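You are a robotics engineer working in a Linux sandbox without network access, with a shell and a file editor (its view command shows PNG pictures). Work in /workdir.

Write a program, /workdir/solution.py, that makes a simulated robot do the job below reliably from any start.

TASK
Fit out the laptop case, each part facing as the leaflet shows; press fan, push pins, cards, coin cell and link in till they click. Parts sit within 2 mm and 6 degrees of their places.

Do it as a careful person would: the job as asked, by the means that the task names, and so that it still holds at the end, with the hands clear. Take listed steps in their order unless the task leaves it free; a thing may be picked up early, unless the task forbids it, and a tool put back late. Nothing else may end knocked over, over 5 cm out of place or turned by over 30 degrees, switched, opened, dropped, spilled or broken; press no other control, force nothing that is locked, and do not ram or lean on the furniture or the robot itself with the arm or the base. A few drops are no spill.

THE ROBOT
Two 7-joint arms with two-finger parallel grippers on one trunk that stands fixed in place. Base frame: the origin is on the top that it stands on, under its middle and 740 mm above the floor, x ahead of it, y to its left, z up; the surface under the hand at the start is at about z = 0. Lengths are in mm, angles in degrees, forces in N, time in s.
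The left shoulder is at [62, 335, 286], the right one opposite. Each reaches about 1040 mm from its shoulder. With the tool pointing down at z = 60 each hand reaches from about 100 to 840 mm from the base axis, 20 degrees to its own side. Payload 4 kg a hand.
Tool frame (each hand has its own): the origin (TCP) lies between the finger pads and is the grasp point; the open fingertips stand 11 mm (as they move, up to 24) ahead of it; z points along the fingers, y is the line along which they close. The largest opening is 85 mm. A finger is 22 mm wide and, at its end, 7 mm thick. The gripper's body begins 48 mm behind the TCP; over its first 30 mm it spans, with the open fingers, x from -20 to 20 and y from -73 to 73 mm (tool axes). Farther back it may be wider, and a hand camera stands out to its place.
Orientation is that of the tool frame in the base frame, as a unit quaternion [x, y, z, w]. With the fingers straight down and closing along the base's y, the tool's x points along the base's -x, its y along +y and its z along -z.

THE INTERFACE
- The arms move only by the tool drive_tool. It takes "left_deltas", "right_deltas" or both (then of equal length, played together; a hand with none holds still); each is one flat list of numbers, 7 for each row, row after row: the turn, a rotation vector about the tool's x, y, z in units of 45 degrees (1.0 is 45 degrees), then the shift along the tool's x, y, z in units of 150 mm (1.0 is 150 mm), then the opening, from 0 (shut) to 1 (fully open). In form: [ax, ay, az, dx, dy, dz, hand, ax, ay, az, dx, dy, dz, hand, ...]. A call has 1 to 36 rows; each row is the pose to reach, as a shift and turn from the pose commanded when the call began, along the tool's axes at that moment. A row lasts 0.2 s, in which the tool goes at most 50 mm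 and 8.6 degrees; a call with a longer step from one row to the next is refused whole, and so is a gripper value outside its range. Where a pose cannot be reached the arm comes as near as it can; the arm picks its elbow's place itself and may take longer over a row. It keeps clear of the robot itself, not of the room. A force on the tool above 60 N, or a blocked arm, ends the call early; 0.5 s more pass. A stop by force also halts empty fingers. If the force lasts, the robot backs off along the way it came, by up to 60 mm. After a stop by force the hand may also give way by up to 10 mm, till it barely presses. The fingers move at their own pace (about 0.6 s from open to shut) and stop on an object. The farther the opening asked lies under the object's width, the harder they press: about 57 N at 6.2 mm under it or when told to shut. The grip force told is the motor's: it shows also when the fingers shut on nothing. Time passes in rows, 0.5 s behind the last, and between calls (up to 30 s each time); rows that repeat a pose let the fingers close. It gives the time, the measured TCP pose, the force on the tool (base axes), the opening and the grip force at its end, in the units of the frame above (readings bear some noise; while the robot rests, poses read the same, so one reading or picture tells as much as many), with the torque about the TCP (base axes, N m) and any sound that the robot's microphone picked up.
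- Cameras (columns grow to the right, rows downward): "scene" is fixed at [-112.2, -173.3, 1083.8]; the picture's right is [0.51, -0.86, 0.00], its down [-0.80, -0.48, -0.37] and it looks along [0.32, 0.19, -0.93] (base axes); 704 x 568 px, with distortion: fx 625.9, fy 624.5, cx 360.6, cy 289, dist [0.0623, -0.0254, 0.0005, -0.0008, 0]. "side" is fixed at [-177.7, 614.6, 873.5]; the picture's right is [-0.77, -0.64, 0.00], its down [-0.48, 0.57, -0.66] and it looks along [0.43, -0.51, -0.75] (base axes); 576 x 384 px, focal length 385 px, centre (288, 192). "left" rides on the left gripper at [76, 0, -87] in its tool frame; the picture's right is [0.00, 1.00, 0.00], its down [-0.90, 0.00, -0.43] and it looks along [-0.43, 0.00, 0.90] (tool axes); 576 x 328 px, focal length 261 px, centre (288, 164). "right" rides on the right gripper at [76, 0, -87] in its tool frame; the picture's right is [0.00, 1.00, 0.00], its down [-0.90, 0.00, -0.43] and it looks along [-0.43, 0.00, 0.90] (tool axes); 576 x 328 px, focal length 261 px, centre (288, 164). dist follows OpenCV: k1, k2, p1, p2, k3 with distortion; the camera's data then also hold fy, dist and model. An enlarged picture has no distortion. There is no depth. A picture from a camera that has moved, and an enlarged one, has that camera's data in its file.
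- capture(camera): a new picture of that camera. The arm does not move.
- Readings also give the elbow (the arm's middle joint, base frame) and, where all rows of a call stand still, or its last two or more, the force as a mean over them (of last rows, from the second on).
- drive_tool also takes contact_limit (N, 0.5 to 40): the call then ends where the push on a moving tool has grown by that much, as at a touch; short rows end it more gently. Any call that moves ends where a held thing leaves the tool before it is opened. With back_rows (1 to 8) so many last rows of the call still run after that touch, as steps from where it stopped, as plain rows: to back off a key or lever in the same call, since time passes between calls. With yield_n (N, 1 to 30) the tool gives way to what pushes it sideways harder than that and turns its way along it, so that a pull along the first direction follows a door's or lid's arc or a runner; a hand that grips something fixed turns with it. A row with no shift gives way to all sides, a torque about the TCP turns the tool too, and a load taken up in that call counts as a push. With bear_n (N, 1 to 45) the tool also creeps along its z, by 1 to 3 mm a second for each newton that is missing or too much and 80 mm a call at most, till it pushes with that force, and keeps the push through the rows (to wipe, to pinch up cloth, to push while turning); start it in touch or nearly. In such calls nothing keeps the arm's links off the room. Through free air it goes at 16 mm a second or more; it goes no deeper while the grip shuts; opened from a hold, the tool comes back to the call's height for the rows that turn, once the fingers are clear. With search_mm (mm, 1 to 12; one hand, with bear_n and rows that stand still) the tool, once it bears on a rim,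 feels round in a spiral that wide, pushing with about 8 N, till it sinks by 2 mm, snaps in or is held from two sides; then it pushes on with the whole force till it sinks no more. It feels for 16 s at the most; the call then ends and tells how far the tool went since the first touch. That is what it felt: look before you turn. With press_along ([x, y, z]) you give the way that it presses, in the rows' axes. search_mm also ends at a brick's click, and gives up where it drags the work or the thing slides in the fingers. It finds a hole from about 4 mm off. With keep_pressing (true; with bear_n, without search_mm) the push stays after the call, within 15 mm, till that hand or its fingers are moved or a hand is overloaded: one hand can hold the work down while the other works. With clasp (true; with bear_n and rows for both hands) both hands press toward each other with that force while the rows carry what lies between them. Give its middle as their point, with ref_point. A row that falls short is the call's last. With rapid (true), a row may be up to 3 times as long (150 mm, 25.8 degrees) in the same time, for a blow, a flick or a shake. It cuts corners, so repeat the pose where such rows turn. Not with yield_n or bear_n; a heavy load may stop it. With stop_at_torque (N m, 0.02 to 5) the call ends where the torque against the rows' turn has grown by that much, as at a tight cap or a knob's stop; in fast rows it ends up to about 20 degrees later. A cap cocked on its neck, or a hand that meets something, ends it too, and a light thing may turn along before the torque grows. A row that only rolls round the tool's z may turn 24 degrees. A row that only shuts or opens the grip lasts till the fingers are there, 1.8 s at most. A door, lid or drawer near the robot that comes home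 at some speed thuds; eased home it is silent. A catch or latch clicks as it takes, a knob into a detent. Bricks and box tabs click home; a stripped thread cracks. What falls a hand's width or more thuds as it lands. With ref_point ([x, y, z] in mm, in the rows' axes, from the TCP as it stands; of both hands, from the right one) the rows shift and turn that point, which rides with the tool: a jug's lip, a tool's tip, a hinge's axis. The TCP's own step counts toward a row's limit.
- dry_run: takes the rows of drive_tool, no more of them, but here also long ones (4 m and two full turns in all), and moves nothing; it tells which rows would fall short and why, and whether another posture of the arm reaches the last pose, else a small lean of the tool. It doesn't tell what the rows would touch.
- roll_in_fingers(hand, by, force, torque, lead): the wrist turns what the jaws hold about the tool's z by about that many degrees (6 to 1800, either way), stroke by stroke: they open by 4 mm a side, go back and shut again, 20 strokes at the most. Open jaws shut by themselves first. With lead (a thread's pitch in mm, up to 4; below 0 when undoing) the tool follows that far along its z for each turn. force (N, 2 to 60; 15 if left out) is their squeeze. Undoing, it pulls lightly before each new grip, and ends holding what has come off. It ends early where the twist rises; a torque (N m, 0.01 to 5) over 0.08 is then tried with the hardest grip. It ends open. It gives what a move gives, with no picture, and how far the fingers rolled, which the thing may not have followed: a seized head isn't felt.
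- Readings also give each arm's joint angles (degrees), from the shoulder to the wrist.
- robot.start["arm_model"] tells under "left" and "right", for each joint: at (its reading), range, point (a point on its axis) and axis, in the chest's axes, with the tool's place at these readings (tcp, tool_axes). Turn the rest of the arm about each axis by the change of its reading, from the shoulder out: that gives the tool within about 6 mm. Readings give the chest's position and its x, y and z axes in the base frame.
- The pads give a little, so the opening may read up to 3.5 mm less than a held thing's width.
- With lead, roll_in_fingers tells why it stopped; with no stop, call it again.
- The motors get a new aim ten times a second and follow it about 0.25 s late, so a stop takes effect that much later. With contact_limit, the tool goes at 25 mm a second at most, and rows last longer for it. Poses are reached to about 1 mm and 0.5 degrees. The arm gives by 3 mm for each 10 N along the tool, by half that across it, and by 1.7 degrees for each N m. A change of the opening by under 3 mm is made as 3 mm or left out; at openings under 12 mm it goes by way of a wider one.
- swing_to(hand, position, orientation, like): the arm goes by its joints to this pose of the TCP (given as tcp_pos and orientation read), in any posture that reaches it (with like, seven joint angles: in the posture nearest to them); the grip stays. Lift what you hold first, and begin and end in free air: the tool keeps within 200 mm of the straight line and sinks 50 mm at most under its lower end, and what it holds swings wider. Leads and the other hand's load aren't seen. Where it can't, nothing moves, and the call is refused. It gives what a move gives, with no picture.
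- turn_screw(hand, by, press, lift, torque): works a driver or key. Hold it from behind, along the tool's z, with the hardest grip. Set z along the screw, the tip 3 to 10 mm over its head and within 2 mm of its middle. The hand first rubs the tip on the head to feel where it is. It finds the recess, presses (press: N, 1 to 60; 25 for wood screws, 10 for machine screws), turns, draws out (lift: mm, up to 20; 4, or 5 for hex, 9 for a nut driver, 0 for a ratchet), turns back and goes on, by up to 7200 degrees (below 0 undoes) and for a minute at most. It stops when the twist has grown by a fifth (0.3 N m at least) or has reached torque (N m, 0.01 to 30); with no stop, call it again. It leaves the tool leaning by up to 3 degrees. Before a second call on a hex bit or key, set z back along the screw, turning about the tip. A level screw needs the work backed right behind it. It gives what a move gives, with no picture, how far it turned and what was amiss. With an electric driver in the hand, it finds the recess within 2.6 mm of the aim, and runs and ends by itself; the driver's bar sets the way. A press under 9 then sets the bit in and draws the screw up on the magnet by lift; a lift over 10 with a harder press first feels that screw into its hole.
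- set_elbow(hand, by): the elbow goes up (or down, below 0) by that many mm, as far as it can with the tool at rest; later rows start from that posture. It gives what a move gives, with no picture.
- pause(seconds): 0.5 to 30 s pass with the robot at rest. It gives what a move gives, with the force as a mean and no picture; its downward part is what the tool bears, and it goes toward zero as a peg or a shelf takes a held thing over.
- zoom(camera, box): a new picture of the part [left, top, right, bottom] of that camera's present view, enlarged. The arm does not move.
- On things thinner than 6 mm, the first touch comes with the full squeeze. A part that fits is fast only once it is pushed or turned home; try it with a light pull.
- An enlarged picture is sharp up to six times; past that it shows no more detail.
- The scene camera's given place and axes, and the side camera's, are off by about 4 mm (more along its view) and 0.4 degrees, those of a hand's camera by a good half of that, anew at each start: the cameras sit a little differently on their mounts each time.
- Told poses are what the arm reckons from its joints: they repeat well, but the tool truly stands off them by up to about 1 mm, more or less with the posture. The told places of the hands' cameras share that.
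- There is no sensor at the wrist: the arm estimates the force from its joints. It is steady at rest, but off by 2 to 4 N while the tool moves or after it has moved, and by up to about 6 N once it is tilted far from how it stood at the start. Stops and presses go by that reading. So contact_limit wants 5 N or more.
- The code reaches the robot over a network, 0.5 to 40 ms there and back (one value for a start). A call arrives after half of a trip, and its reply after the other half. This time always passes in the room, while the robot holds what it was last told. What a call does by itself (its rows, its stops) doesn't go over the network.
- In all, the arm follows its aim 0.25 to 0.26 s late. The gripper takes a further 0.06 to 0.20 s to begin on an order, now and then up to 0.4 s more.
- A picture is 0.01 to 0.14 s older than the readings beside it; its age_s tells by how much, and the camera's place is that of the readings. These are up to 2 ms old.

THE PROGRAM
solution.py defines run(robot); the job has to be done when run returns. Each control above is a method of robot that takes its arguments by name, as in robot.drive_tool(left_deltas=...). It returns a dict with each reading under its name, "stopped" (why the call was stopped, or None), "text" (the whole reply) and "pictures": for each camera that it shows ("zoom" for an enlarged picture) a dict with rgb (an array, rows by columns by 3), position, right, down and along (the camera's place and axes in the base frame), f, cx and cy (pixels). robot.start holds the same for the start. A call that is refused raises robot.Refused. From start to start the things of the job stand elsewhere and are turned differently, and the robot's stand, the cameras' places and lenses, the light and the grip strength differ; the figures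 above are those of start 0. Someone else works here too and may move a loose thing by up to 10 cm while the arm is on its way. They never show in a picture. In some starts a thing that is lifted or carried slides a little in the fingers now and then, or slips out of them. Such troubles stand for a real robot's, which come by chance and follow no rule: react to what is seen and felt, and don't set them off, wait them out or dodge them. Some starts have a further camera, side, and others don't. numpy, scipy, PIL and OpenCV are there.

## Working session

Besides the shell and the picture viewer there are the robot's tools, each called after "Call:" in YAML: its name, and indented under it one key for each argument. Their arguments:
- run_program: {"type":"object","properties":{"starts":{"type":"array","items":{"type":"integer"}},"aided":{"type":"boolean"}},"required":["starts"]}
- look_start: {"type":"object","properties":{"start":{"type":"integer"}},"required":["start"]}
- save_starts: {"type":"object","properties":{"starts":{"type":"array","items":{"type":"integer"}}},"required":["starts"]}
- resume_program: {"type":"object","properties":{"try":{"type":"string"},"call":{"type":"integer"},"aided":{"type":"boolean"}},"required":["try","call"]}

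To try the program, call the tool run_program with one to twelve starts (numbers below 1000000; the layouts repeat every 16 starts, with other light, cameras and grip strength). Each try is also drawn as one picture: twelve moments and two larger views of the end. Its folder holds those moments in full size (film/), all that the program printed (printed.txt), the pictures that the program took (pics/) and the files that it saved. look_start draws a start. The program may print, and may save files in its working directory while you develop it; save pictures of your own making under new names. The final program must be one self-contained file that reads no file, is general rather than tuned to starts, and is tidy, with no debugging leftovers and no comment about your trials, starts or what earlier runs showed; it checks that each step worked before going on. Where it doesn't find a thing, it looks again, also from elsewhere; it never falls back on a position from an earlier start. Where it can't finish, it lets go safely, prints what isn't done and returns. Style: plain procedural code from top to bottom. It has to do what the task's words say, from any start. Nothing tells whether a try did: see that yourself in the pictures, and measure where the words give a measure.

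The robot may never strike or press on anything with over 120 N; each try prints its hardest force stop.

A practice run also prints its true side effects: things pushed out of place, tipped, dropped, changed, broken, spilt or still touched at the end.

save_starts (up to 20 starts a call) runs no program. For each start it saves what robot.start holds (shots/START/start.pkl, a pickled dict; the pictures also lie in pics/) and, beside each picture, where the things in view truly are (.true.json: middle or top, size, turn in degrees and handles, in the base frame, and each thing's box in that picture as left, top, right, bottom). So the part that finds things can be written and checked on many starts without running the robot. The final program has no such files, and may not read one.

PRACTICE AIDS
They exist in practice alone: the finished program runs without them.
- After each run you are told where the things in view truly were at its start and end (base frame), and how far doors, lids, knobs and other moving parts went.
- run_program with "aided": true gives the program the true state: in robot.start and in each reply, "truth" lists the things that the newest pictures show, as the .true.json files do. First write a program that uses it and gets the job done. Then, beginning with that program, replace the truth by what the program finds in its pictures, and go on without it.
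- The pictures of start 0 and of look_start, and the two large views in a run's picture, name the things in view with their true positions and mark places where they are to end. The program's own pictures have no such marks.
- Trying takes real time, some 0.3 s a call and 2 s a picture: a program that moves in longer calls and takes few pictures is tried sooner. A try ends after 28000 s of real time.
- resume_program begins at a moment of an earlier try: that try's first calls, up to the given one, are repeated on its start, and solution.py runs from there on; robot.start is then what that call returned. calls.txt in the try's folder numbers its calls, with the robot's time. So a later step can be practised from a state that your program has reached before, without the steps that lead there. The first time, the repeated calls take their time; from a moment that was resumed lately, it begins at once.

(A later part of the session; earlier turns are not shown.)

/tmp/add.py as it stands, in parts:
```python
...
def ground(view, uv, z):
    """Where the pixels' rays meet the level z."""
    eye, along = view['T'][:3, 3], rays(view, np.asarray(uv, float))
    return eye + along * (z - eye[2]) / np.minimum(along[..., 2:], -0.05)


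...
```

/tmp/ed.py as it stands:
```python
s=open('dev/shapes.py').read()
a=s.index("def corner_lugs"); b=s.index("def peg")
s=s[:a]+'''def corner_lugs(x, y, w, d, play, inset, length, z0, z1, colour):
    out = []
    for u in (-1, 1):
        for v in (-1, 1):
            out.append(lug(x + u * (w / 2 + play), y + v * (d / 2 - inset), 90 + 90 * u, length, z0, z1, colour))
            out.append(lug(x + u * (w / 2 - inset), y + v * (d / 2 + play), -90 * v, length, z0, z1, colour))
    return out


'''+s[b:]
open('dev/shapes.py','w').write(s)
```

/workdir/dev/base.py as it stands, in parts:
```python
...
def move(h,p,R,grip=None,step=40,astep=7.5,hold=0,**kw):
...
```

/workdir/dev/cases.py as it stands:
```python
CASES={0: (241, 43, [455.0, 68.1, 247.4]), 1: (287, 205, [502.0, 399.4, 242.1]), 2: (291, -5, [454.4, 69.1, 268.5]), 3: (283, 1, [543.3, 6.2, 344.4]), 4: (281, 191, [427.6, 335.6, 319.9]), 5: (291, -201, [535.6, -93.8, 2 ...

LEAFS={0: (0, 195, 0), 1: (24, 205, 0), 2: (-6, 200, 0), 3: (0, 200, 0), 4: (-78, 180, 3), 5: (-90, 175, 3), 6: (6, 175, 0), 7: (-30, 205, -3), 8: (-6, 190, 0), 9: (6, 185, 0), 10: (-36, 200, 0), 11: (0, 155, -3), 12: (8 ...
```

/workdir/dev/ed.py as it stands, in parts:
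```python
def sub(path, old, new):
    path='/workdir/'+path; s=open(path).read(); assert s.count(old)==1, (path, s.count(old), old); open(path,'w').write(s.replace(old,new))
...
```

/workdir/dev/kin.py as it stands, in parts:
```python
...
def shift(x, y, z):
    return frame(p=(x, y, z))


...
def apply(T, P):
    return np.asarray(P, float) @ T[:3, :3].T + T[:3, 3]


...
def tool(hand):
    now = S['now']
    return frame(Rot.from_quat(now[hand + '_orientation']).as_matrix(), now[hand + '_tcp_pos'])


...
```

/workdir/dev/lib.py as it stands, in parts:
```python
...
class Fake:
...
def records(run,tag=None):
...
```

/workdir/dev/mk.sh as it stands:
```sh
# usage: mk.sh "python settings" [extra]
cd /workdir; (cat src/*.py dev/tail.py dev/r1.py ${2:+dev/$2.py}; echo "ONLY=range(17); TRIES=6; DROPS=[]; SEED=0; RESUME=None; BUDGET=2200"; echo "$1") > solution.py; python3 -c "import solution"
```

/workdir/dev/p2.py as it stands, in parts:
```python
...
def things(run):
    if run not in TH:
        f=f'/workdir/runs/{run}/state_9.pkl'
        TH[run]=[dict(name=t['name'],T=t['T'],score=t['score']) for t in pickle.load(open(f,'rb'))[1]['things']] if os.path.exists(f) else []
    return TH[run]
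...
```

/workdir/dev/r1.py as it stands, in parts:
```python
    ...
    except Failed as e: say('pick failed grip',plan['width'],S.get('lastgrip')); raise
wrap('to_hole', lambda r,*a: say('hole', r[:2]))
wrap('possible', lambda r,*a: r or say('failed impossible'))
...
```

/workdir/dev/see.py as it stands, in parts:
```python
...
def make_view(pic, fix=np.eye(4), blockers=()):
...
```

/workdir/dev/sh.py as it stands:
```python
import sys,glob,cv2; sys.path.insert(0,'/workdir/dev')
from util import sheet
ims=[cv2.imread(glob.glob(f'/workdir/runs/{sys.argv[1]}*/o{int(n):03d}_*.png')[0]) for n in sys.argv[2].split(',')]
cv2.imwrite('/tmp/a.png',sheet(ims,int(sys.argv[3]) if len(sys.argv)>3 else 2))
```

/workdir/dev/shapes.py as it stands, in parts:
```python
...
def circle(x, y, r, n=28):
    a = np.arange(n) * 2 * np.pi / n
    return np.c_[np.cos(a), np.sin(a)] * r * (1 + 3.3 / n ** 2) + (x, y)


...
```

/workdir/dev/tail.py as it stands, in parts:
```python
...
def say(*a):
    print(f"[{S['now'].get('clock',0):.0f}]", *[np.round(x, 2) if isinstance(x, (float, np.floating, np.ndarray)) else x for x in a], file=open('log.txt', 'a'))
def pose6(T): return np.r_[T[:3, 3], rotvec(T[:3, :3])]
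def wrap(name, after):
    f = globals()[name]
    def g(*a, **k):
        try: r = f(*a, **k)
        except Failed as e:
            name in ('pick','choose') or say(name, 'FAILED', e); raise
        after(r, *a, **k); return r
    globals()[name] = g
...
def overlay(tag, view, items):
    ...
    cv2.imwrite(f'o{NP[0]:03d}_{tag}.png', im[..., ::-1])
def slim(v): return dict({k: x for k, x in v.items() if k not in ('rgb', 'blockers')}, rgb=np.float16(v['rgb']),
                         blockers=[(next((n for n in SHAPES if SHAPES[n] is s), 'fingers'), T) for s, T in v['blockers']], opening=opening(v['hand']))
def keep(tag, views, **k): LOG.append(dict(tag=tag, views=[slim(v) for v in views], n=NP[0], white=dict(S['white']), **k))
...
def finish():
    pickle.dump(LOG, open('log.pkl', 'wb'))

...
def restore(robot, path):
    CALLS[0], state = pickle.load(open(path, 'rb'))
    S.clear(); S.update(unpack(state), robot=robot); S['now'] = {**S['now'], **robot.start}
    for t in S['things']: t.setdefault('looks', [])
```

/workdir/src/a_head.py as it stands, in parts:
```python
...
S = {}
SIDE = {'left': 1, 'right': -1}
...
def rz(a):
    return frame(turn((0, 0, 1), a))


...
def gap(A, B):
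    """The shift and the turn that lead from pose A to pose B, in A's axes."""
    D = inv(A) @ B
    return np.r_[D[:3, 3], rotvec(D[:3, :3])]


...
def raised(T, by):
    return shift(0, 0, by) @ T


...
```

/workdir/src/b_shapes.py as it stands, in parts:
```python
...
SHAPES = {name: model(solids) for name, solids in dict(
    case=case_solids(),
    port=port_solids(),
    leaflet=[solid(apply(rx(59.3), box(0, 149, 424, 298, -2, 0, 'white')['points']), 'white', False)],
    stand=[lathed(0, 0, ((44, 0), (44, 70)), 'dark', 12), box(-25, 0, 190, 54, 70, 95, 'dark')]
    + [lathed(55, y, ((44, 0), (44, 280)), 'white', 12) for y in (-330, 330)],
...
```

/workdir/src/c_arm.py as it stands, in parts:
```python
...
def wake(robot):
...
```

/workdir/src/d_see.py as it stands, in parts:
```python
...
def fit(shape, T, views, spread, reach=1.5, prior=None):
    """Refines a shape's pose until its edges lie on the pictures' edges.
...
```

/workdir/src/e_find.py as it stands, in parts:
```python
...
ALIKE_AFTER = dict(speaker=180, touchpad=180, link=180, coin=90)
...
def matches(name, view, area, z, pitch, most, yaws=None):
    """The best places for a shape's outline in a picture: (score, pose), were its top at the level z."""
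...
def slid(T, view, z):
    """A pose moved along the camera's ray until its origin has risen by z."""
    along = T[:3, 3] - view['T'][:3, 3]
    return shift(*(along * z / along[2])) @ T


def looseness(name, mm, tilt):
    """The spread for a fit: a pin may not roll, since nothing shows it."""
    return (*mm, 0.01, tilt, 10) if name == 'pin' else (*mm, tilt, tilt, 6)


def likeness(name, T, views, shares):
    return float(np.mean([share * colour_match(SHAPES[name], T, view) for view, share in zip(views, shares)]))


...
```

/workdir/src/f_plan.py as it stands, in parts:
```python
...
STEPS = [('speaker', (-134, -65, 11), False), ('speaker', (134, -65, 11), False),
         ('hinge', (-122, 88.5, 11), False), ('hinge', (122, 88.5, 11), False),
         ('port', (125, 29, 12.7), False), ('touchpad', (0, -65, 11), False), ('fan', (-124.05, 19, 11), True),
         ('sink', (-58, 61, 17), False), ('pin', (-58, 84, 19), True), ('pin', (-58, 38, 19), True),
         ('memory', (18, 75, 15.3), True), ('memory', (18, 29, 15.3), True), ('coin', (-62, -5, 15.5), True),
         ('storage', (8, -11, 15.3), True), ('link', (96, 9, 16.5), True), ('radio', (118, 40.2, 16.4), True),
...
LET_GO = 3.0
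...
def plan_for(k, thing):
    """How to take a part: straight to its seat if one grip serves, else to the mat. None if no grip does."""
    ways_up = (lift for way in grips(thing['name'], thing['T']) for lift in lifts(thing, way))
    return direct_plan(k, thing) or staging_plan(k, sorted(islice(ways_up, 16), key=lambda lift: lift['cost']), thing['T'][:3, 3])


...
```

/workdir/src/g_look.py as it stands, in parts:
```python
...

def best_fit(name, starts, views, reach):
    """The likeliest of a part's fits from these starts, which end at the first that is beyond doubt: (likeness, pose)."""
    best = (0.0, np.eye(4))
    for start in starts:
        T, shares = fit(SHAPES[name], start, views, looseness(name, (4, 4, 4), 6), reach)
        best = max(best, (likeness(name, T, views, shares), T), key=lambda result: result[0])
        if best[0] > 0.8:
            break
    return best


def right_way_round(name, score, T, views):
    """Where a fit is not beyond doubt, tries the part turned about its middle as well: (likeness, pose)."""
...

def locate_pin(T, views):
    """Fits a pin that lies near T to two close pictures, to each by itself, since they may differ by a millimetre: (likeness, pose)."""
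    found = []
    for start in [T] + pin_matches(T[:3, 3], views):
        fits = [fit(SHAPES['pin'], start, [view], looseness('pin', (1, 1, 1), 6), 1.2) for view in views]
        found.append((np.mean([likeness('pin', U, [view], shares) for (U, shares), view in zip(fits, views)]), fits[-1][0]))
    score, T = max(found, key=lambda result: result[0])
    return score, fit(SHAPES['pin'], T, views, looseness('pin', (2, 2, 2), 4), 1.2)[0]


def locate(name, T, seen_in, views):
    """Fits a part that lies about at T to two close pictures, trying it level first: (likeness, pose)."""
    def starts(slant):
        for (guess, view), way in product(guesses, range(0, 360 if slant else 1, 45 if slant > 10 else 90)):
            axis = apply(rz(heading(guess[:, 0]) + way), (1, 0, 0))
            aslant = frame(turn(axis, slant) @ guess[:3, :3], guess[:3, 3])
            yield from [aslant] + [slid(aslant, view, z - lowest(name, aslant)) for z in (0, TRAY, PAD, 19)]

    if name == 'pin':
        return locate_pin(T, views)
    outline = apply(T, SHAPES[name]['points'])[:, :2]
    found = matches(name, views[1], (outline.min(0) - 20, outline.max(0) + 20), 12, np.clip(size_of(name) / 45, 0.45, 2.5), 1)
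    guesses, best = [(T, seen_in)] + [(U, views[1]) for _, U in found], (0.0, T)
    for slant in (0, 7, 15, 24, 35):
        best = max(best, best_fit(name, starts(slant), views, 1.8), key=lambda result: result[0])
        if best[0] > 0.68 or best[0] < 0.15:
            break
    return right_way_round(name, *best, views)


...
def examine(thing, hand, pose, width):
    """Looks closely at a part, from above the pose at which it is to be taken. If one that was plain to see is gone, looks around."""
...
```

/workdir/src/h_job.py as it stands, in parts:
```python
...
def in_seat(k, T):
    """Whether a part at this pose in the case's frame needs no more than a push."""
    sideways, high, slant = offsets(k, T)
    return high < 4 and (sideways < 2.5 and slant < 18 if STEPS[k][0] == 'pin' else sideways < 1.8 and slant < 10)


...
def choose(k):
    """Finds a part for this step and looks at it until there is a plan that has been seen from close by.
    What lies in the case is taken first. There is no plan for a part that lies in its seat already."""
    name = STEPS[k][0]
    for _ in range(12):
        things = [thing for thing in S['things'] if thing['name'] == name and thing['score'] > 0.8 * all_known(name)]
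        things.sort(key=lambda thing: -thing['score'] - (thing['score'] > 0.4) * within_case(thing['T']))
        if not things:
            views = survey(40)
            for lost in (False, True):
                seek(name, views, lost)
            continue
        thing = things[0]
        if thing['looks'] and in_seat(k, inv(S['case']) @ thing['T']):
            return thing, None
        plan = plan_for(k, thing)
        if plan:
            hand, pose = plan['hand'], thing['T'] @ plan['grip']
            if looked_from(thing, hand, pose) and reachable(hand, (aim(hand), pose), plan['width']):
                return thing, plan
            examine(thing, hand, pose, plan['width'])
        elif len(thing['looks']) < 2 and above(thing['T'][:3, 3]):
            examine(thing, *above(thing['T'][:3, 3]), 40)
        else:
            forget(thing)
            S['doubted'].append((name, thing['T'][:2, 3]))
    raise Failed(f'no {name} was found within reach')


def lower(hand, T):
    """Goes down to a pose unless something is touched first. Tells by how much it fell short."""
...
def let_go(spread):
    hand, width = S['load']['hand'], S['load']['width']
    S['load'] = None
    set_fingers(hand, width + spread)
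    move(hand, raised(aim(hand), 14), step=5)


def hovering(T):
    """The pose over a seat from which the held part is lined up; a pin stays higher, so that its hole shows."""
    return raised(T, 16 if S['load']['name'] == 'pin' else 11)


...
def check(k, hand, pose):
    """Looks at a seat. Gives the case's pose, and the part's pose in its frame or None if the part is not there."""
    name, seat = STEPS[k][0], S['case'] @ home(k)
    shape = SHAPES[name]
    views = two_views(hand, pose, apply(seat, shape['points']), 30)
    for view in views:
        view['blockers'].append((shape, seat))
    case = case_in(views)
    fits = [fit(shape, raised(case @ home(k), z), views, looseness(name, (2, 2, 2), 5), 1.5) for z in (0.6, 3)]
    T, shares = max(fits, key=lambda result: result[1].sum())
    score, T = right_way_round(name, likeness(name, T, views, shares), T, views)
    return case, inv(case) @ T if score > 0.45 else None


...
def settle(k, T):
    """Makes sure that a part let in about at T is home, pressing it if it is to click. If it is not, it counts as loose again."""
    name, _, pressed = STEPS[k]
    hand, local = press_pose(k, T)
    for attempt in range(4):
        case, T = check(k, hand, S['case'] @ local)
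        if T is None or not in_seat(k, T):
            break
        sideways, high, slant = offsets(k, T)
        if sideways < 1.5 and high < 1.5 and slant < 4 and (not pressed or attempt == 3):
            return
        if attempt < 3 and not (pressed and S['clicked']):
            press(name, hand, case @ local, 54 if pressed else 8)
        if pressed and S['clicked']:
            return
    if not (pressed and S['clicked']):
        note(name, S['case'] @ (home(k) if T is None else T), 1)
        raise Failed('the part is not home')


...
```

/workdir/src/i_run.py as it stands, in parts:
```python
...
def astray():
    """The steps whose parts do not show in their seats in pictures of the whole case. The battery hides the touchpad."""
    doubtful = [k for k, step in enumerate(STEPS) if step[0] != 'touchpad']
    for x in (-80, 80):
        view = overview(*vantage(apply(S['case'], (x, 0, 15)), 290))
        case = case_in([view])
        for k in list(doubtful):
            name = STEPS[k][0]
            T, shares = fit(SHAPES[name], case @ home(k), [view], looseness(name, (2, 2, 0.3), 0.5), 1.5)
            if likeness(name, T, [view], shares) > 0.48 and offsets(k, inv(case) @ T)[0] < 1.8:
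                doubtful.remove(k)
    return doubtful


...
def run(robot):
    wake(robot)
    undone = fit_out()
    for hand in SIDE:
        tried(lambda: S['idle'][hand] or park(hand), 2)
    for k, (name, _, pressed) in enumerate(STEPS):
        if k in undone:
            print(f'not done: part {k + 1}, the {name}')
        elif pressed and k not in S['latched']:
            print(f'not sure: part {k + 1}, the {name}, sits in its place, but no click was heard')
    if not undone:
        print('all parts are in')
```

```bash
cd /workdir; sed -n 60,90p dev/lib.py; cat > dev/v24.py <<'EOF'
exec(open('/workdir/dev/lib.py').read())
wake(Fake(0))
for r in records('036_start104',['locate','check']):
    S['white']=r['white']; V=r['views']
    T=r['r'][1] if r['tag']=='locate' else r['r'][0]@r['r'][1]
    out=[]
    for d in (-32,-16,0,16,32):
        U,sh=fit(SHAPES['memory'],T@shift(d,0,0),V,looseness('memory',(2,2,2),5),1.5); out.append(f"{d}:{likeness('memory',U,V,sh):.2f}")
    print(r['tag'],r['n'],out)
    if r['tag']=='locate':
        o=apply(T,SHAPES['memory']['points'])[:,:2]
        print('   matches',[(round(float(s),2),gap(T,U)[[0,1,5]].round()) for s,U in matches('memory',V[1],(o.min(0)-20,o.max(0)+20),12,1.5,4)])
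EOF
python3 dev/v24.py; python3 dev/sh.py 036_start104 8,9,10,11,15,16 2
```

```text
        for v in r['views']:
            v['rgb']=np.float32(v['rgb'])
            v['blockers']=[(SHAPES[n] if n!='fingers' else model(finger_solids(v.get('width',v['opening']))),T) for n,T in v['blockers']]
        out.append(r)
    return out
def unpack(x):
    if isinstance(x, str) and x.startswith('@'): return SHAPES[x[1:]]
    if isinstance(x, dict): return {k: (np.float32(v) if k == 'rgb' else unpack(v)) for k, v in x.items()}
    if isinstance(x, (list, tuple)): return type(x)(unpack(v) for v in x)
    return x
def load_state(p):
    S.clear(); S.update(unpack(pickle.load(open(f'/workdir/runs/{p}.pkl','rb'))[1])); S['robot']=Fake(0)
locate 2 ['-32:0.73', '-16:0.73', '0:0.97', '16:0.61', '32:0.37']
   matches [(0.77, array([ 2., -1., -0.])), (0.59, array([-15.,  -4., 178.])), (0.51, array([18., -1., -0.])), (0.4, array([-31.,  -2., 178.]))]
check 7 ['-32:0.75', '-16:0.80', '0:0.96', '16:0.67', '32:0.46']
locate 9 ['-32:0.33', '-16:0.54', '0:0.84', '16:0.58', '32:0.36']
   matches [(0.72, array([-1.,  2., -2.])), (0.6, array([15.,  2., -2.])), (0.5, array([-17.,   2.,  -2.])), (0.41, array([  0.,  28., 180.]))]
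locate 11 ['-32:0.69', '-16:0.73', '0:0.94', '16:0.66', '32:0.42']
   matches [(0.72, array([ 1.,  0., -2.])), (0.52, array([-13.,  -0.,  -2.])), (0.5, array([18., -0.,  4.])), (0.38, array([-31.,  -4., 180.]))]
check 16 ['-32:0.62', '-16:0.67', '0:0.84', '16:0.60', '32:0.41']
```

View /tmp/a.png

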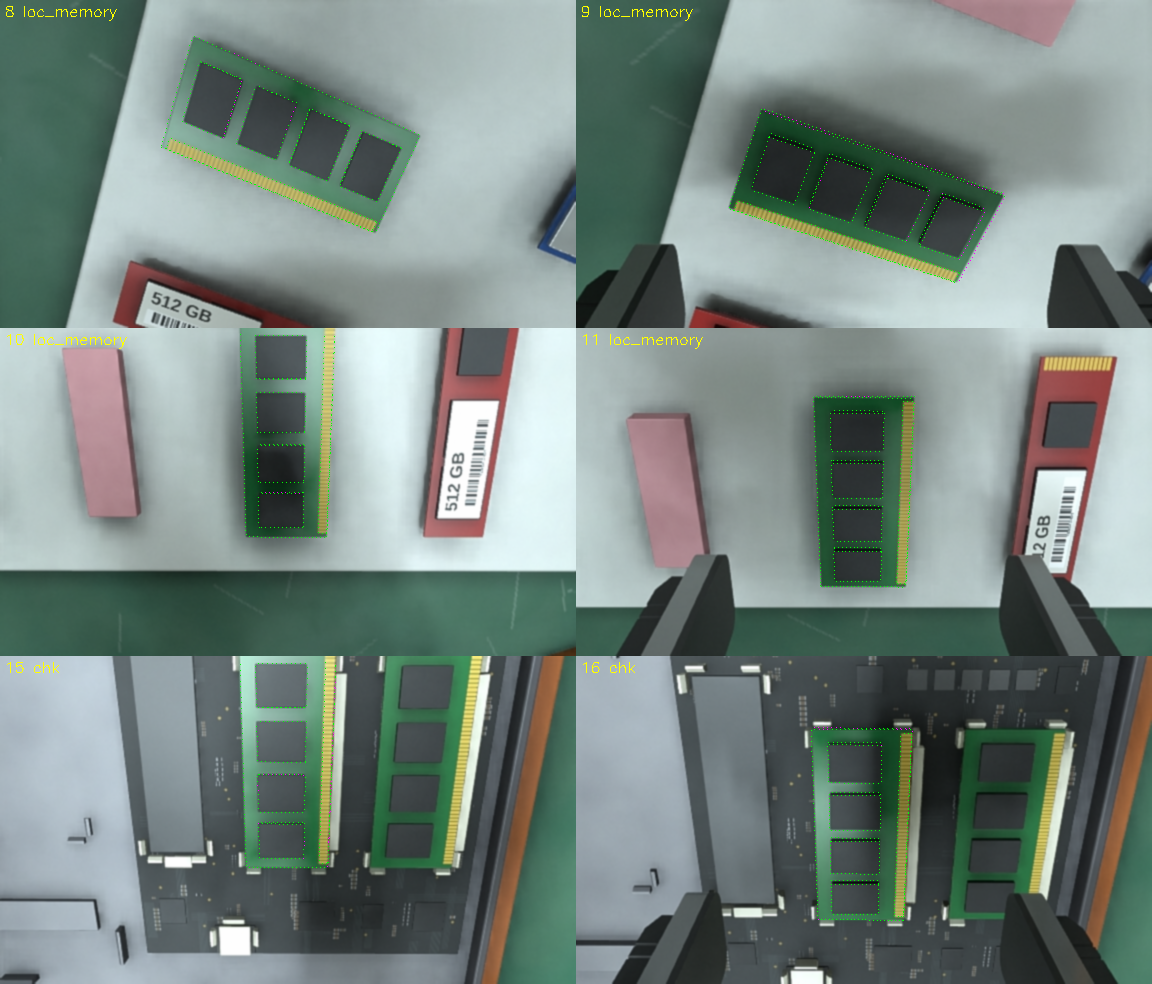

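```bash
cd /workdir; cat > dev/x1.py <<'EOF'
def run(robot):
    restore(robot, '/workdir/runs/036_start104/state_11.pkl')
    S['aim'] = {h: tool(h) for h in SIDE}
    v = make_view('right', robot.start['pictures']['zoom'])
    keep('orig', [v]); overlay('orig', v, [])
    T = shift(289.8, -498.8, 13.2) @ rz(69) @ shift(16, 0, 0)
    say('tool', pose6(tool('right')), gap(T, tool('right')), 'centre', gap(T, shift(*ground(v, v['c'] * 0 + (288, 164), 15)))[:3])
    thing = [t for t in S['things'] if t['name'] == 'memory'][0]
    thing['T'] = T
    examine(thing, 'right', raised(tool('right'), -45), 30)
    finish()
EOF
bash dev/mk.sh "BUDGET=3000" x1
```

```text
(no output)
```

Call:
resume_program:
  try: "035_start104"
  call: 504
  aided: true

```text
start 104: the program ran to its end; ended at 917 s after 5 calls; force stops 0; side effects: none; picture: runs/037_start104/film.png
truly, at the start (base frame, mm): blue touchpad board middle [412.0, -554.0, 15.0], turned -111.0 degrees; long battery pack middle [430.0, 159.0, 16.0], turned -98.0 degrees; laptop speaker middle [250.0, 279.0, 18.0], turned -98.0 degrees; lid hinge middle [255.0, 127.0, 18.0], turned -98.0 degrees; laptop speaker middle [241.0, 224.0, 18.0], turned -98.0 degrees; lid hinge middle [201.0, 135.0, 18.0], turned -98.0 degrees; copper heat sink middle [357.0, 247.0, 16.0], turned -89.0 degrees; green port board middle [342.0, -671.0, 17.0], turned -111.0 degrees; cooling fan middle [332.0, 97.0, 18.0], turned -98.0 degrees; push pin middle [576.0, -640.0, 6.0], turned -122.0 degrees; push pin middle [174.0, -648.0, 12.0], turned 98.0 degrees; green memory module middle [350.0, -522.0, 15.0], turned -111.0 degrees; green memory module middle [290.0, -499.0, 15.0], turned 69.0 degrees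; red storage card middle [230.0, -483.0, 15.0], turned -111.0 degrees; coin cell middle [247.0, -650.0, 15.0], turned -111.0 degrees; radio card middle [270.0, -592.0, 15.0], turned -111.0 degrees
truly, at the end (base frame, mm): blue touchpad board middle [219.0, -199.0, 13.0], turned -90.0 degrees; long battery pack middle [430.0, 159.0, 16.0], turned -98.0 degrees; laptop speaker middle [218.0, -66.0, 16.0], turned -90.0 degrees; lid hinge middle [376.0, -77.0, 16.0], turned -90.0 degrees; laptop speaker middle [219.0, -333.0, 16.0], turned -90.0 degrees; lid hinge middle [377.0, -321.0, 16.0], turned -90.0 degrees; copper heat sink middle [345.0, -104.0, 17.0], turned -90.0 degrees; green port board middle [313.0, -324.0, 17.0], turned -90.0 degrees; cooling fan middle [303.0, -76.0, 16.0], turned -90.0 degrees; push pin middle [368.0, -142.0, 21.0], turned 98.0 degrees; push pin middle [322.0, -142.0, 21.0], turned -105.0 degrees; green memory module middle [359.0, -218.0, 17.0], turned -90.0 degrees; green memory module middle [290.0, -499.0, 15.0], turned 69.0 degrees; red storage card middle [230.0, -483.0, 15.0], turned -111.0 degrees; coin cell middle [247.0, -650.0, 15.0], turned -111.0 degrees; radio card middle [270.0, -592.0, 15.0], turned -111.0 degrees
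```

```bash
cd /workdir; r=$(ls runs | tail -1); echo $r; cat runs/$r/log.txt | cut -c1-250; ls runs/$r runs/$r/pics | head -40; python3 dev/sh.py $r 1,2,3 2
```

```text
037_start104
[912] tool [ 296.21 -485.32   81.99  101.44 -148.56   -0.54] [ -1.12  -1.16  68.79   0.55 179.9    0.55] centre [-2.98 -1.4   1.8 ]
[917] locate 3 memory 0.93 [ 289.9 -498.5   12.3] yaw 69 lean 0.9 moved 16 TRUE(290,-499,15 yaw 69 tilt 0 z[13, 17])
runs/037_start104:
calls.txt
film
film.png
log.pkl
log.txt
o001_orig.png
o002_loc_memory.png
o003_loc_memory.png
pics
printed.txt
solution.py

runs/037_start104/pics:
555_zoom.json
555_zoom.png
558_zoom.json
558_zoom.png
560_zoom.json
560_zoom.png
```

View /tmp/a.png

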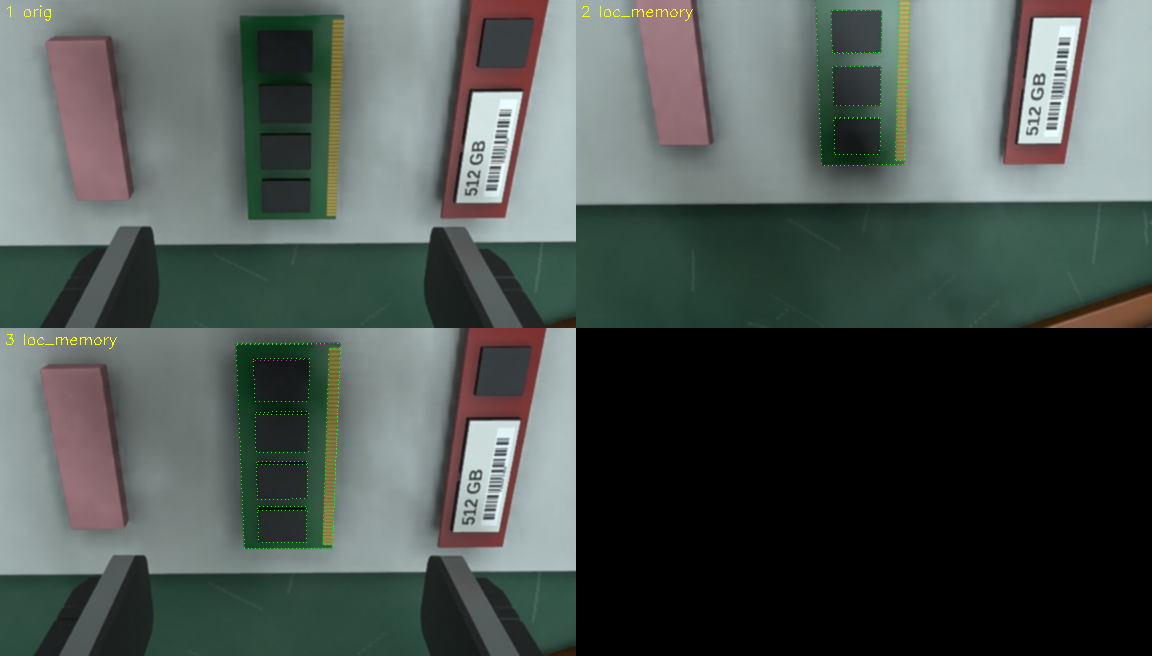

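```bash
cd /workdir; cat > dev/v25.py <<'EOF'
exec(open('/workdir/dev/lib.py').read())
wake(Fake(0))
R=records('037_start104'); S['white']=R[0]['white']
orig=R[0]['views'][0]; L=R[1]; true=L['r'][1]
V=[L['views'][0],orig]
for dz in (0,-4,-10):
  for dy in (0,2,-2):
    T=slid(true@shift(16,dy,0),dict(T=L['seen']),dz)
    o=apply(T,SHAPES['memory']['points'])[:,:2]
    print('matches',[(round(float(s),2),gap(true,U)[[0,1,2,5]].round(1)) for s,U in matches('memory',V[1],(o.min(0)-20,o.max(0)+20),12,np.clip(68/45,.45,2.5),3)])
    t0=time.time(); s,U=locate('memory',T,dict(T=L['seen']),V); print(dz,dy,round(s,2),gap(true,U),round(time.time()-t0,1),flush=True)
EOF
python3 dev/v25.py
```

```text
matches [(0.7, array([   1.9,   -4.5,   -1.9, -178.5])), (0.52, array([ -14.4,   -4.3,   -1.8, -178.5])), (0.48, array([17.9,  0. , -2. ,  4.3]))]
0 0 0.64 [16.   -0.11  0.11  0.15  0.34  0.05] 26.4
matches [(0.7, array([   1. ,   -4.5,   -1.9, -178.5])), (0.51, array([-15. ,  -0.9,  -1.9,  -1.8])), (0.48, array([17. ,  0.1, -2. ,  4.3]))]
0 2 0.64 [16.02 -0.1   0.09  0.41  0.12  0.04] 25.3
matches [(0.71, array([ 1.1, -0.4, -1.9, -1.8])), (0.52, array([-15.2,  -0.1,  -1.9,  -1.8])), (0.48, array([17.4, -0.6, -2. ,  4.3]))]
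0 -2 0.91 [ 0.02 -0.11  0.12 -0.25  0.03  0.15] 0.6
matches [(0.7, array([ 1.1,  0. , -1.9, -1.8])), (0.52, array([ -14.9,   -4.5,   -1.8, -178.5])), (0.48, array([17.4, -0.2, -2. ,  4.3]))]
-4 0 0.91 [ 0.02 -0.11  0.12 -0.25  0.03  0.15] 0.5
matches [(0.7, array([   1.9,   -4.2,   -1.9, -178.5])), (0.51, array([-14.1,  -0.6,  -1.9,  -1.8])), (0.48, array([16.5, -0.2, -2. ,  4.3]))]
-4 2 0.64 [16.02 -0.1   0.09  0.41  0.12  0.04] 25.5
matches [(0.7, array([ 0.6, -0.6, -1.9, -1.8])), (0.51, array([-14.3,   0.2,  -1.9,  -1.8])), (0.47, array([16.3,  0.6, -2. ,  4.3]))]
-4 -2 0.91 [ 0.02 -0.11  0.12 -0.25  0.03  0.15] 0.6
matches [(0.7, array([ 1.1, -0.1, -1.9, -1.8])), (0.51, array([ -15. ,   -4.6,   -1.8, -178.5])), (0.48, array([17.3, -0.3, -2. ,  4.3]))]
-10 0 0.91 [ 0.02 -0.11  0.12 -0.25  0.03  0.15] 0.6
matches [(0.7, array([   1.8,   -4.2,   -1.9, -178.5])), (0.52, array([-14.1,  -0.6,  -1.9,  -1.8])), (0.47, array([16.5, -0.2, -2. ,  4.3]))]
-10 2 0.64 [16.02 -0.1   0.09  0.41  0.12  0.04] 25.9
matches [(0.7, array([ 0.5, -0.7, -1.9, -1.8])), (0.52, array([-14.3,   0.1,  -1.9,  -1.8])), (0.47, array([16.3,  0.5, -2. ,  4.3]))]
-10 -2 0.91 [ 0.02 -0.11  0.12 -0.25  0.03  0.15] 0.6
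```

```bash
cd /workdir; python3 - <<'EOF'
exec(open('/workdir/dev/ed.py').read())
s=open('src/g_look.py').read()
a=s.index('def best_fit('); b=s.index('def locate_pin(')
s=s[:a]+'''def best_fit(name, starts, views, enough):
    """The likeliest of a part's fits from these starts, which end at the first that is likely enough: (likeness, pose)."""
    best = (0.0, np.eye(4))
    for start in starts:
        T, shares = fit(SHAPES[name], start, views, looseness(name, (4, 4, 4), 6), 1.8)
        best = max(best, (likeness(name, T, views, shares), T), key=lambda result: result[0])
        if best[0] > enough:
            break
    return best


def contest(name, score, T, views):
    """Where a fit is not beyond doubt, tries the part turned about its middle, and then slid along its sides,
    since its pattern may repeat: (likeness, pose)."""
    points = SHAPES[name]['points']
    middle, half = (points.min(0) + points.max(0)) / 2, np.ptp(points, axis=0) / 2
    angles = () if name in ALIKE_AFTER else (90, 180, 270) if name == 'fan' else (180,)
    turns = [shift(*middle + (*aside, 0)) @ rz(angle) @ shift(*-middle) for angle in angles for aside in [(0, 0), *circle(0, 0, 3, 4)]]
    slides = [shift(*np.eye(3)[axis] * way * by) for axis in (0, 1) for by in np.arange(4, min(half[axis], 37), 4) for way in (-1, 1)]
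    for moves, enough, lead in ((turns, 0.8, 0), (slides, 0.9, 0.08)):
        if score < enough and name != 'pin':
            rival = best_fit(name, [T @ one for one in moves], views, enough)
            score, T = rival if rival[0] > score + lead else (score, T)
    return score, T


'''+s[b:]
open('src/g_look.py','w').write(s)
sub('src/g_look.py','''        best = max(best, best_fit(name, starts(slant), views, 1.8), key=lambda result: result[0])
        if best[0] > 0.68 or best[0] < 0.15:
            break
    return right_way_round(name, *best, views)''','''        best = max(best, contest(name, *best_fit(name, starts(slant), views, 0.8), views), key=lambda result: result[0])
        if best[0] > 0.68 or best[0] < 0.15:
            break
    return best''')
sub('src/h_job.py',"score, T = right_way_round(name,","score, T = contest(name,")
sub('src/i_run.py','''            if likeness(name, T, [view], shares) > 0.48 and offsets''','''            score, T = contest(name, likeness(name, T, [view], shares), T, [view])
            if score > 0.48 and offsets''')
EOF
grep -n 'best_fit\|right_way_round' src/*.py dev/tail.py dev/r1.py; python3 dev/v25.py | grep -v matches
```

```text
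src/g_look.py:176:def best_fit(name, starts, views, enough):
src/g_look.py:197:            rival = best_fit(name, [T @ one for one in moves], views, enough)
src/g_look.py:226:        best = max(best, contest(name, *best_fit(name, starts(slant), views, 0.8), views), key=lambda result: result[0])
0 0 0.91 [ 0.02 -0.11  0.14 -0.23  0.06  0.15] 1.9
0 2 0.91 [ 0.02 -0.11  0.14 -0.22  0.05  0.15] 1.9
0 -2 0.91 [ 0.02 -0.11  0.12 -0.25  0.03  0.15] 0.6
-4 0 0.91 [ 0.02 -0.11  0.12 -0.25  0.03  0.15] 0.6
-4 2 0.91 [ 0.02 -0.11  0.14 -0.22  0.05  0.15] 1.9
-4 -2 0.91 [ 0.02 -0.11  0.12 -0.25  0.03  0.15] 0.6
-10 0 0.91 [ 0.02 -0.11  0.12 -0.25  0.03  0.15] 0.6
-10 2 0.91 [ 0.02 -0.11  0.14 -0.22  0.05  0.15] 1.9
-10 -2 0.91 [ 0.02 -0.11  0.12 -0.25  0.03  0.15] 0.6
```

```bash
cd /workdir; python3 - <<'EOF'
exec(open('/workdir/dev/ed.py').read())
sub('src/h_job.py','''There is no plan for a part that lies in its seat already."""''','''There is no plan for a part that lies in its seat already,
    unless pressing it has just failed."""''')
sub('src/h_job.py','''        thing = things[0]
        if thing['looks'] and in_seat(k, inv(S['case']) @ thing['T']):
            return thing, None
        plan = plan_for(k, thing)
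''','''        thing, plan = things[0], plan_for(k, things[0])
        if thing['looks'] and in_seat(k, inv(S['case']) @ thing['T']) and not (plan and S['missed'][-1:] == ['press']):
            return thing, None
''')
sub('src/h_job.py','''pressing it if it is to click. If it is not, it counts as loose again."""''','''pressing it if it is to click. If it is not, it counts as loose
    again. One that sits flush but gives no click is taken out and set in anew once."""''')
sub('src/h_job.py','''and (not pressed or attempt == 3):
            return
        if attempt < 3 and not (pressed and S['clicked']):
''','''and (not pressed or (attempt == 3 and 'press' in S['missed'])):
            return
        if attempt == 3:
            S['missed'].append('press')
        elif not (pressed and S['clicked']):
''')
s=open('src/i_run.py').read()
a=s.index("    for k, (name, _, pressed) in enumerate(STEPS):\n        if k in undone")
s=s[:a]+'''    silent = [k for k, (_, _, pressed) in enumerate(STEPS) if pressed and k not in S['latched'] and k not in undone]
    for k in undone:
        print(f'not done: part {k + 1}, the {STEPS[k][0]}')
    for k in silent:
        print(f'not sure: part {k + 1}, the {STEPS[k][0]}, shows in its place, but no click was heard')
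    if not undone and not silent:
        print('all parts are in')
'''
open('src/i_run.py','w').write(s)
sub('dev/tail.py',"if k not in ('rgb', 'blockers')}, rgb=np.float16(v['rgb']),","if k not in ('rgb', 'blockers', 'changed')}, rgb=cv2.imencode('.jpg', np.uint8(np.clip(v['rgb'] + .5, 0, 255)), [cv2.IMWRITE_JPEG_QUALITY, 98, cv2.IMWRITE_JPEG_SAMPLING_FACTOR, cv2.IMWRITE_JPEG_SAMPLING_FACTOR_444])[1],")
sub('dev/lib.py',"            v['rgb']=np.float32(v['rgb'])\n","            v['rgb']=np.float32(v['rgb'] if v['rgb'].ndim==3 else cv2.imdecode(v['rgb'],1)); v.setdefault('changed',np.ones(v['rgb'].shape[:2],np.float32))\n")
sub('dev/r1.py',"wrap('to_hole',",'''WEAK, MISS = {}, {}
_line_up, _push = line_up, push
def line_up(k, seat):
    goal = _line_up(k, seat)
    if k in MISS:
        d = MISS.pop(k); say('DROP misplace', d); goal = shift(*S['case'][:3, :3] @ d) @ goal
        move(S['load']['hand'], hovering(goal), step=8); lower(S['load']['hand'], goal); let_go(LET_GO); raise Skip()
    return goal
class Skip(Exception): pass
_set_in2 = set_in
def set_in(k, seat):
    S['k'] = k
    try: _set_in2(k, seat)
    except Skip: pass
def push(hand, most):
    if WEAK.get(S.get('k')): WEAK[S['k']] -= 1; say('DROP weak press'); return
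    _push(hand, most)
wrap('contest', lambda r, name, s, T, V: norm(gap(T, r[1])) > 2 and say('RIVAL', name, s, '->', r[0], gap(T, r[1]).round(1)))
wrap('to_hole',''')
EOF
cat dev/q.sh; python3 -c "import cv2; print(cv2.IMWRITE_JPEG_SAMPLING_FACTOR_444)"; bash dev/mk.sh "TRIES=10; BUDGET=3000; WEAK={6:3,9:3,10:3,12:3,14:3}; MISS={11:(-16,0,0),13:(6,0,0),0:(0,3.5,0)}"
```

```text
#!/bin/bash
# short log: only what is unusual
for d in /workdir/runs/$1*; do n=$(basename $d); echo "== $n $(tail -1 $d/log.txt | cut -c1-60)"
python3 - $d/log.txt <<'P'
import re,sys
step=''
for l in open(sys.argv[1]):
    l=re.sub(r' +',' ',re.sub(r'stops so far: \d+, the hardest at \d+ N','',l.strip())).replace('[ ','[')
    if '======' in l: step=l; continue
    show=any(w in l for w in ('failed','GAVE','Error','File','EASE','changes','DROP','stage','seated','thud','force')) and 'act FAILED' not in l
    m=re.search(r'lower short (\S+)',l); show|=bool(m) and float(m[1])>1.8
    m=re.search(r'locate \d+ \w+ (\S+)',l); show|=bool(m) and float(m[1])<0.62
    m=re.search(r'CHECK \d+ (None|\[(\S+) (\S+) (\S+?) ?\])',l); show|=bool(m) and (m[1]=='None' or float(m[2])>1.2 or float(m[3])>2.6 or float(m[4])>3.3)
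    show|=' press ' in l and 'True' not in l or 'astray' in l and '[]' not in l
    m=re.search(r'rise (\S+)',l); show|=bool(m) and float(m[1])>1
    if show:
        if step: print(step); step=''
        print('  ',l[:170])
P
done
1118481
```

Call:
run_program:
  starts: [120,61]
  aided: true

```text
start 120: the program ran to its end; ended at 1911 s after 1132 calls; force stops 0; side effects: none; picture: runs/038_start120/film.png
truly, at the start (base frame, mm): blue touchpad board middle [411.0, -555.0, 15.0], turned -111.0 degrees; long battery pack middle [430.0, 159.0, 16.0], turned -98.0 degrees; laptop speaker middle [250.0, 279.0, 18.0], turned -98.0 degrees; lid hinge middle [255.0, 127.0, 18.0], turned -98.0 degrees; laptop speaker middle [241.0, 224.0, 18.0], turned -98.0 degrees; lid hinge middle [201.0, 135.0, 18.0], turned -98.0 degrees; copper heat sink middle [357.0, 247.0, 16.0], turned -89.0 degrees; green port board middle [342.0, -671.0, 17.0], turned -111.0 degrees; cooling fan middle [332.0, 97.0, 18.0], turned -98.0 degrees; push pin middle [576.0, -640.0, 6.0], turned -122.0 degrees; push pin middle [174.0, -648.0, 12.0], turned 98.0 degrees; green memory module middle [350.0, -522.0, 15.0], turned -111.0 degrees; green memory module middle [290.0, -499.0, 15.0], turned 69.0 degrees; red storage card middle [230.0, -483.0, 15.0], turned -111.0 degrees; coin cell middle [247.0, -650.0, 15.0], turned -111.0 degrees; radio card middle [270.0, -592.0, 15.0], turned -111.0 degrees
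truly, at the end (base frame, mm): blue touchpad board middle [220.0, -200.0, 13.0], turned -90.0 degrees; long battery pack middle [219.0, -206.0, 18.0], turned -90.0 degrees; laptop speaker middle [220.0, -334.0, 16.0], turned -90.0 degrees; lid hinge middle [376.0, -322.0, 16.0], turned -90.0 degrees; laptop speaker middle [220.0, -66.0, 16.0], turned -90.0 degrees; lid hinge middle [377.0, -78.0, 16.0], turned -90.0 degrees; copper heat sink middle [346.0, -104.0, 17.0], turned -90.0 degrees; green port board middle [314.0, -325.0, 17.0], turned -90.0 degrees; cooling fan middle [303.0, -76.0, 16.0], turned -90.0 degrees; push pin middle [368.0, -142.0, 21.0], turned 90.0 degrees; push pin middle [322.0, -142.0, 21.0], turned -76.0 degrees; green memory module middle [359.0, -218.0, 17.0], turned -90.0 degrees; green memory module middle [313.0, -218.0, 17.0], turned -90.0 degrees; red storage card middle [273.0, -208.0, 17.0], turned -90.0 degrees; coin cell middle [279.0, -138.0, 17.0], turned -91.0 degrees; radio card middle [325.0, -318.0, 19.0], turned -90.0 degrees
all parts are in

start 61: the program ran to its end; ended at 2180 s after 1238 calls; force stops 0; side effects: none; picture: runs/038_start61/film.png
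truly, at the start (base frame, mm): blue touchpad board middle [440.0, -468.0, 15.0], turned -90.0 degrees; long battery pack middle [337.0, 125.0, 16.0], turned -95.0 degrees; laptop speaker middle [150.0, 235.0, 18.0], turned -95.0 degrees; lid hinge middle [164.0, 83.0, 18.0], turned -95.0 degrees; laptop speaker middle [145.0, 179.0, 18.0], turned -95.0 degrees; lid hinge middle [110.0, 88.0, 18.0], turned -95.0 degrees; copper heat sink middle [253.0, 177.0, 16.0], turned -95.0 degrees; green port board middle [417.0, -602.0, 17.0], turned -90.0 degrees; cooling fan middle [242.0, 57.0, 18.0], turned -95.0 degrees; push pin middle [121.0, -580.0, 6.0], turned -86.0 degrees; push pin middle [439.0, -713.0, 6.0], turned -7.0 degrees; green memory module middle [371.0, -460.0, 15.0], turned -90.0 degrees; green memory module middle [307.0, -460.0, 15.0], turned 90.0 degrees; red storage card middle [245.0, -466.0, 15.0], turned -90.0 degrees; coin cell middle [321.0, -616.0, 15.0], turned -90.0 degrees; radio card middle [321.0, -554.0, 15.0], turned -90.0 degrees
truly, at the end (base frame, mm): blue touchpad board middle [219.0, -201.0, 13.0], turned -90.0 degrees; long battery pack middle [219.0, -207.0, 18.0], turned -90.0 degrees; laptop speaker middle [219.0, -67.0, 16.0], turned -90.0 degrees; lid hinge middle [377.0, -79.0, 16.0], turned -90.0 degrees; laptop speaker middle [219.0, -334.0, 16.0], turned -90.0 degrees; lid hinge middle [377.0, -323.0, 16.0], turned -90.0 degrees; copper heat sink middle [345.0, -104.0, 17.0], turned -90.0 degrees; green port board middle [314.0, -325.0, 17.0], turned -90.0 degrees; cooling fan middle [303.0, -76.0, 16.0], turned -90.0 degrees; push pin middle [368.0, -142.0, 21.0], turned 55.0 degrees; push pin middle [322.0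, -142.0, 21.0], turned -77.0 degrees; green memory module middle [313.0, -218.0, 17.0], turned -90.0 degrees; green memory module middle [359.0, -218.0, 17.0], turned -90.0 degrees; red storage card middle [273.0, -208.0, 17.0], turned -90.0 degrees; coin cell middle [279.0, -138.0, 17.0], turned -90.0 degrees; radio card middle [325.0, -318.0, 19.0], turned -90.0 degrees
all parts are in
```

```bash
cd /workdir; sed -i "s/'DROP','stage'/'DROP','RIVAL','stage'/" dev/q.sh; bash dev/q.sh 038
```

```text
== 038_start120 [1905] refused right [-34.8  -2.4  14.7 101.9   0.3  80.4 -1
[135] ====== 0 speaker
   [196] DROP misplace (0, 3.5, 0)
   [201] lower short 7.58 lat [-0.36 0.21] F [-0.3, -0.2, 0.8] True
   [208] RIVAL speaker 0.22 -> 0.51 [-7. 0.2 0.4 1.7 1. 0.1]
   [208] CHECK 7 [7.01 0.52 0.56] [0.57 0.55] TRUE(223,-59,16 yaw -90 tilt 0 z[11, 20])
   [208] failed: the part is not home
[519] ====== 6 fan
   [568] DROP weak press
   [570] press left False
   [581] DROP weak press
   [582] press left False
   [593] DROP weak press
   [594] press left False
   [599] failed: the part is not home
[699] ====== 8 pin
   [757] EASE short 1.52 [-0.12 1.45] [-3.8 2.7 -1. ]
[798] ====== 9 pin
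   [861] EASE short 1.69 [0.4 -0.52] [0.1 -5.3 5.2]
   [883] DROP weak press
   [886] press right False
   [898] DROP weak press
   [901] press right False
   [912] DROP weak press
   [915] press right False
   [920] failed: the part is not home
   [955] EASE short 1.16 [0.3 -0.22] [3.2 -0.9 4.6]
[973] ====== 10 memory
   [1028] DROP weak press
   [1030] press right False
   [1042] DROP weak press
   [1043] press right False
   [1056] DROP weak press
   [1057] press right False
   [1063] failed: the part is not home
[1129] ====== 11 memory
   [1198] DROP misplace (-16, 0, 0)
   [1209] RIVAL memory 0.6 -> 0.86 [-16. 0.1 0. 0.9 -0.4 0.2]
   [1209] CHECK 151 [16.79 1.48 3.03] [0.83 0.92] TRUE(314,-201,19 yaw -90 tilt 3 z[16, 22])
   [1209] failed: the part is not home
[1281] ====== 12 coin
   [1350] DROP weak press
   [1352] press right False
   [1363] DROP weak press
   [1364] press right False
   [1376] DROP weak press
   [1377] press right False
   [1383] failed: the part is not home
   [1407] pick failed grip 19.8 (np.float64(17.3), 18.0, 0.0, [2.6, -0.4, 1.4])
   [1407] failed: the grip did not take
   [1417] PLAN seated
[1422] ====== 13 storage
   [1462] DROP misplace (6, 0, 0)
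   [1466] lower short 1.85 lat [0.37 0.15] F [-1.2, -2.2, 5.9] False
   [1476] RIVAL storage 0.25 -> 0.51 [-19.8 0.9 1.6 3.5 1.5 178.8]
   [1476] CHECK 188 [103.38 -0.13 2.27] [0.71 0.61] TRUE(275,-214,19 yaw -91 tilt 2 z[16, 22])
   [1476] failed: the part is not home
[1562] ====== 14 link
   [1655] DROP weak press
   [1657] press left False
   [1668] DROP weak press
   [1669] press left False
   [1679] DROP weak press
   [1681] press left False
   [1685] failed: the part is not home
[1804] ====== 16 battery
   [1866] RIVAL hinge 0.81 -> 0.93 [-0.1 -0.7 -0.5 -4.5 3.3 1.2]
   [1881] astray [8]
[1881] ====== 8 pin
   [1899] CHECK 245 [0.5 0.75 3.54] [0.97 0.56] TRUE(368,-142,21 yaw 90 tilt 0 z[14, 28])
== 038_start61 [2171] astray []
[134] ====== 0 speaker
   [195] DROP misplace (0, 3.5, 0)
   [200] lower short 6.12 lat [0.31 0.59] F [-0.1, -0.5, 0.8] True
   [208] CHECK 9 None [0.2 0.13] TRUE(226,-65,20 yaw -91 tilt 9 z[10, 30])
   [208] failed: the part is not home
   [249] CHECK 16 [1.32 0.08 0.22] [0.98 0.93] TRUE(219,-66,16 yaw -90 tilt 0 z[11, 20])
[320] ====== 2 hinge
   [365] PLAN left tilt 0 cost 13.13 (1, 0, True) rise 0.0 spread 8.0 ('stage', array([496., 204.]))
[452] ====== 3 hinge
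   [480] PLAN right tilt 0 cost 12.44 (0, 0, True) rise 0.0 spread 8.0 ('stage', array([352., 300.]))
[697] ====== 6 fan
   [758] CHECK 72 [2.97 1.49 6.26] [0.6 0.71] TRUE(303,-76,17 yaw -90 tilt 0 z[12, 21])
   [758] failed: the part is not home
   [806] DROP weak press
   [807] press left False
   [819] DROP weak press
   [820] press left False
   [832] DROP weak press
   [833] press left False
   [838] failed: the part is not home
[961] ====== 8 pin
   [1003] PLAN right tilt 0 cost 11.46 ('head', 0) rise 0.0 spread 8.0 ('stage', array([62., -587.]))
   [1070] EASE short 1.33 [-0.06 1.41] [0. 1.8 5.7]
   [1108] press right False
[1126] ====== 9 pin
   [1173] EASE short 1.33 [0.01 -0.02] [-4.1 -0.8 1.9]
   [1206] DROP weak press
   [1209] press right False
   [1220] DROP weak press
   [1224] press right False
   [1235] DROP weak press
   [1238] press right False
   [1243] failed: the part is not home
   [1280] EASE short 1.35 [-0.22 -0.56] [1.8 -0.3 0.7]
[1302] ====== 10 memory
   [1373] DROP weak press
   [1374] press right False
   [1384] DROP weak press
   [1386] press right False
   [1396] DROP weak press
   [1397] press right False
   [1402] failed: the part is not home
[1472] ====== 11 memory
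   [1521] DROP misplace (-16, 0, 0)
   [1532] RIVAL memory 0.71 -> 0.95 [-16. 0. -0. -0.1 -0.3 -0.2]
   [1532] CHECK 179 [17.01 0.9 2.6 ] [0.96 0.98] TRUE(313,-201,19 yaw -90 tilt 3 z[16, 23])
   [1532] failed: the part is not home
   [1554] PLAN left tilt 3 cost 1.66 (0, 0, True) rise 1.2 spread 8.0
[1603] ====== 12 coin
   [1672] DROP weak press
   [1673] press right False
   [1684] DROP weak press
   [1685] press right False
   [1696] DROP weak press
   [1698] press right False
   [1703] failed: the part is not home
[1757] ====== 13 storage
   [1776] failed: there is no second view
   [1826] DROP misplace (6, 0, 0)
   [1838] RIVAL storage 0.42 -> 0.91 [7. 0. -1.3 0.3 -3.8 -0.1]
   [1838] CHECK 218 [6.97 2.62 2.46] [1. 0.82] TRUE(274,-215,19 yaw -90 tilt 2 z[16, 22])
   [1838] failed: the part is not home
[1880] ====== 14 link
   [1950] DROP weak press
   [1951] press left False
   [1962] DROP weak press
   [1963] press left False
   [1974] DROP weak press
   [1975] press left False
   [1980] failed: the part is not home
   [2011] CHECK 252 [0.56 1.69 3.55] [0.86 0.84]
[2095] ====== 16 battery
   [2155] RIVAL link 0.62 -> 0.74 [4.1 -0.2 -0.6 -0.9 -1.9 -0.2]
```

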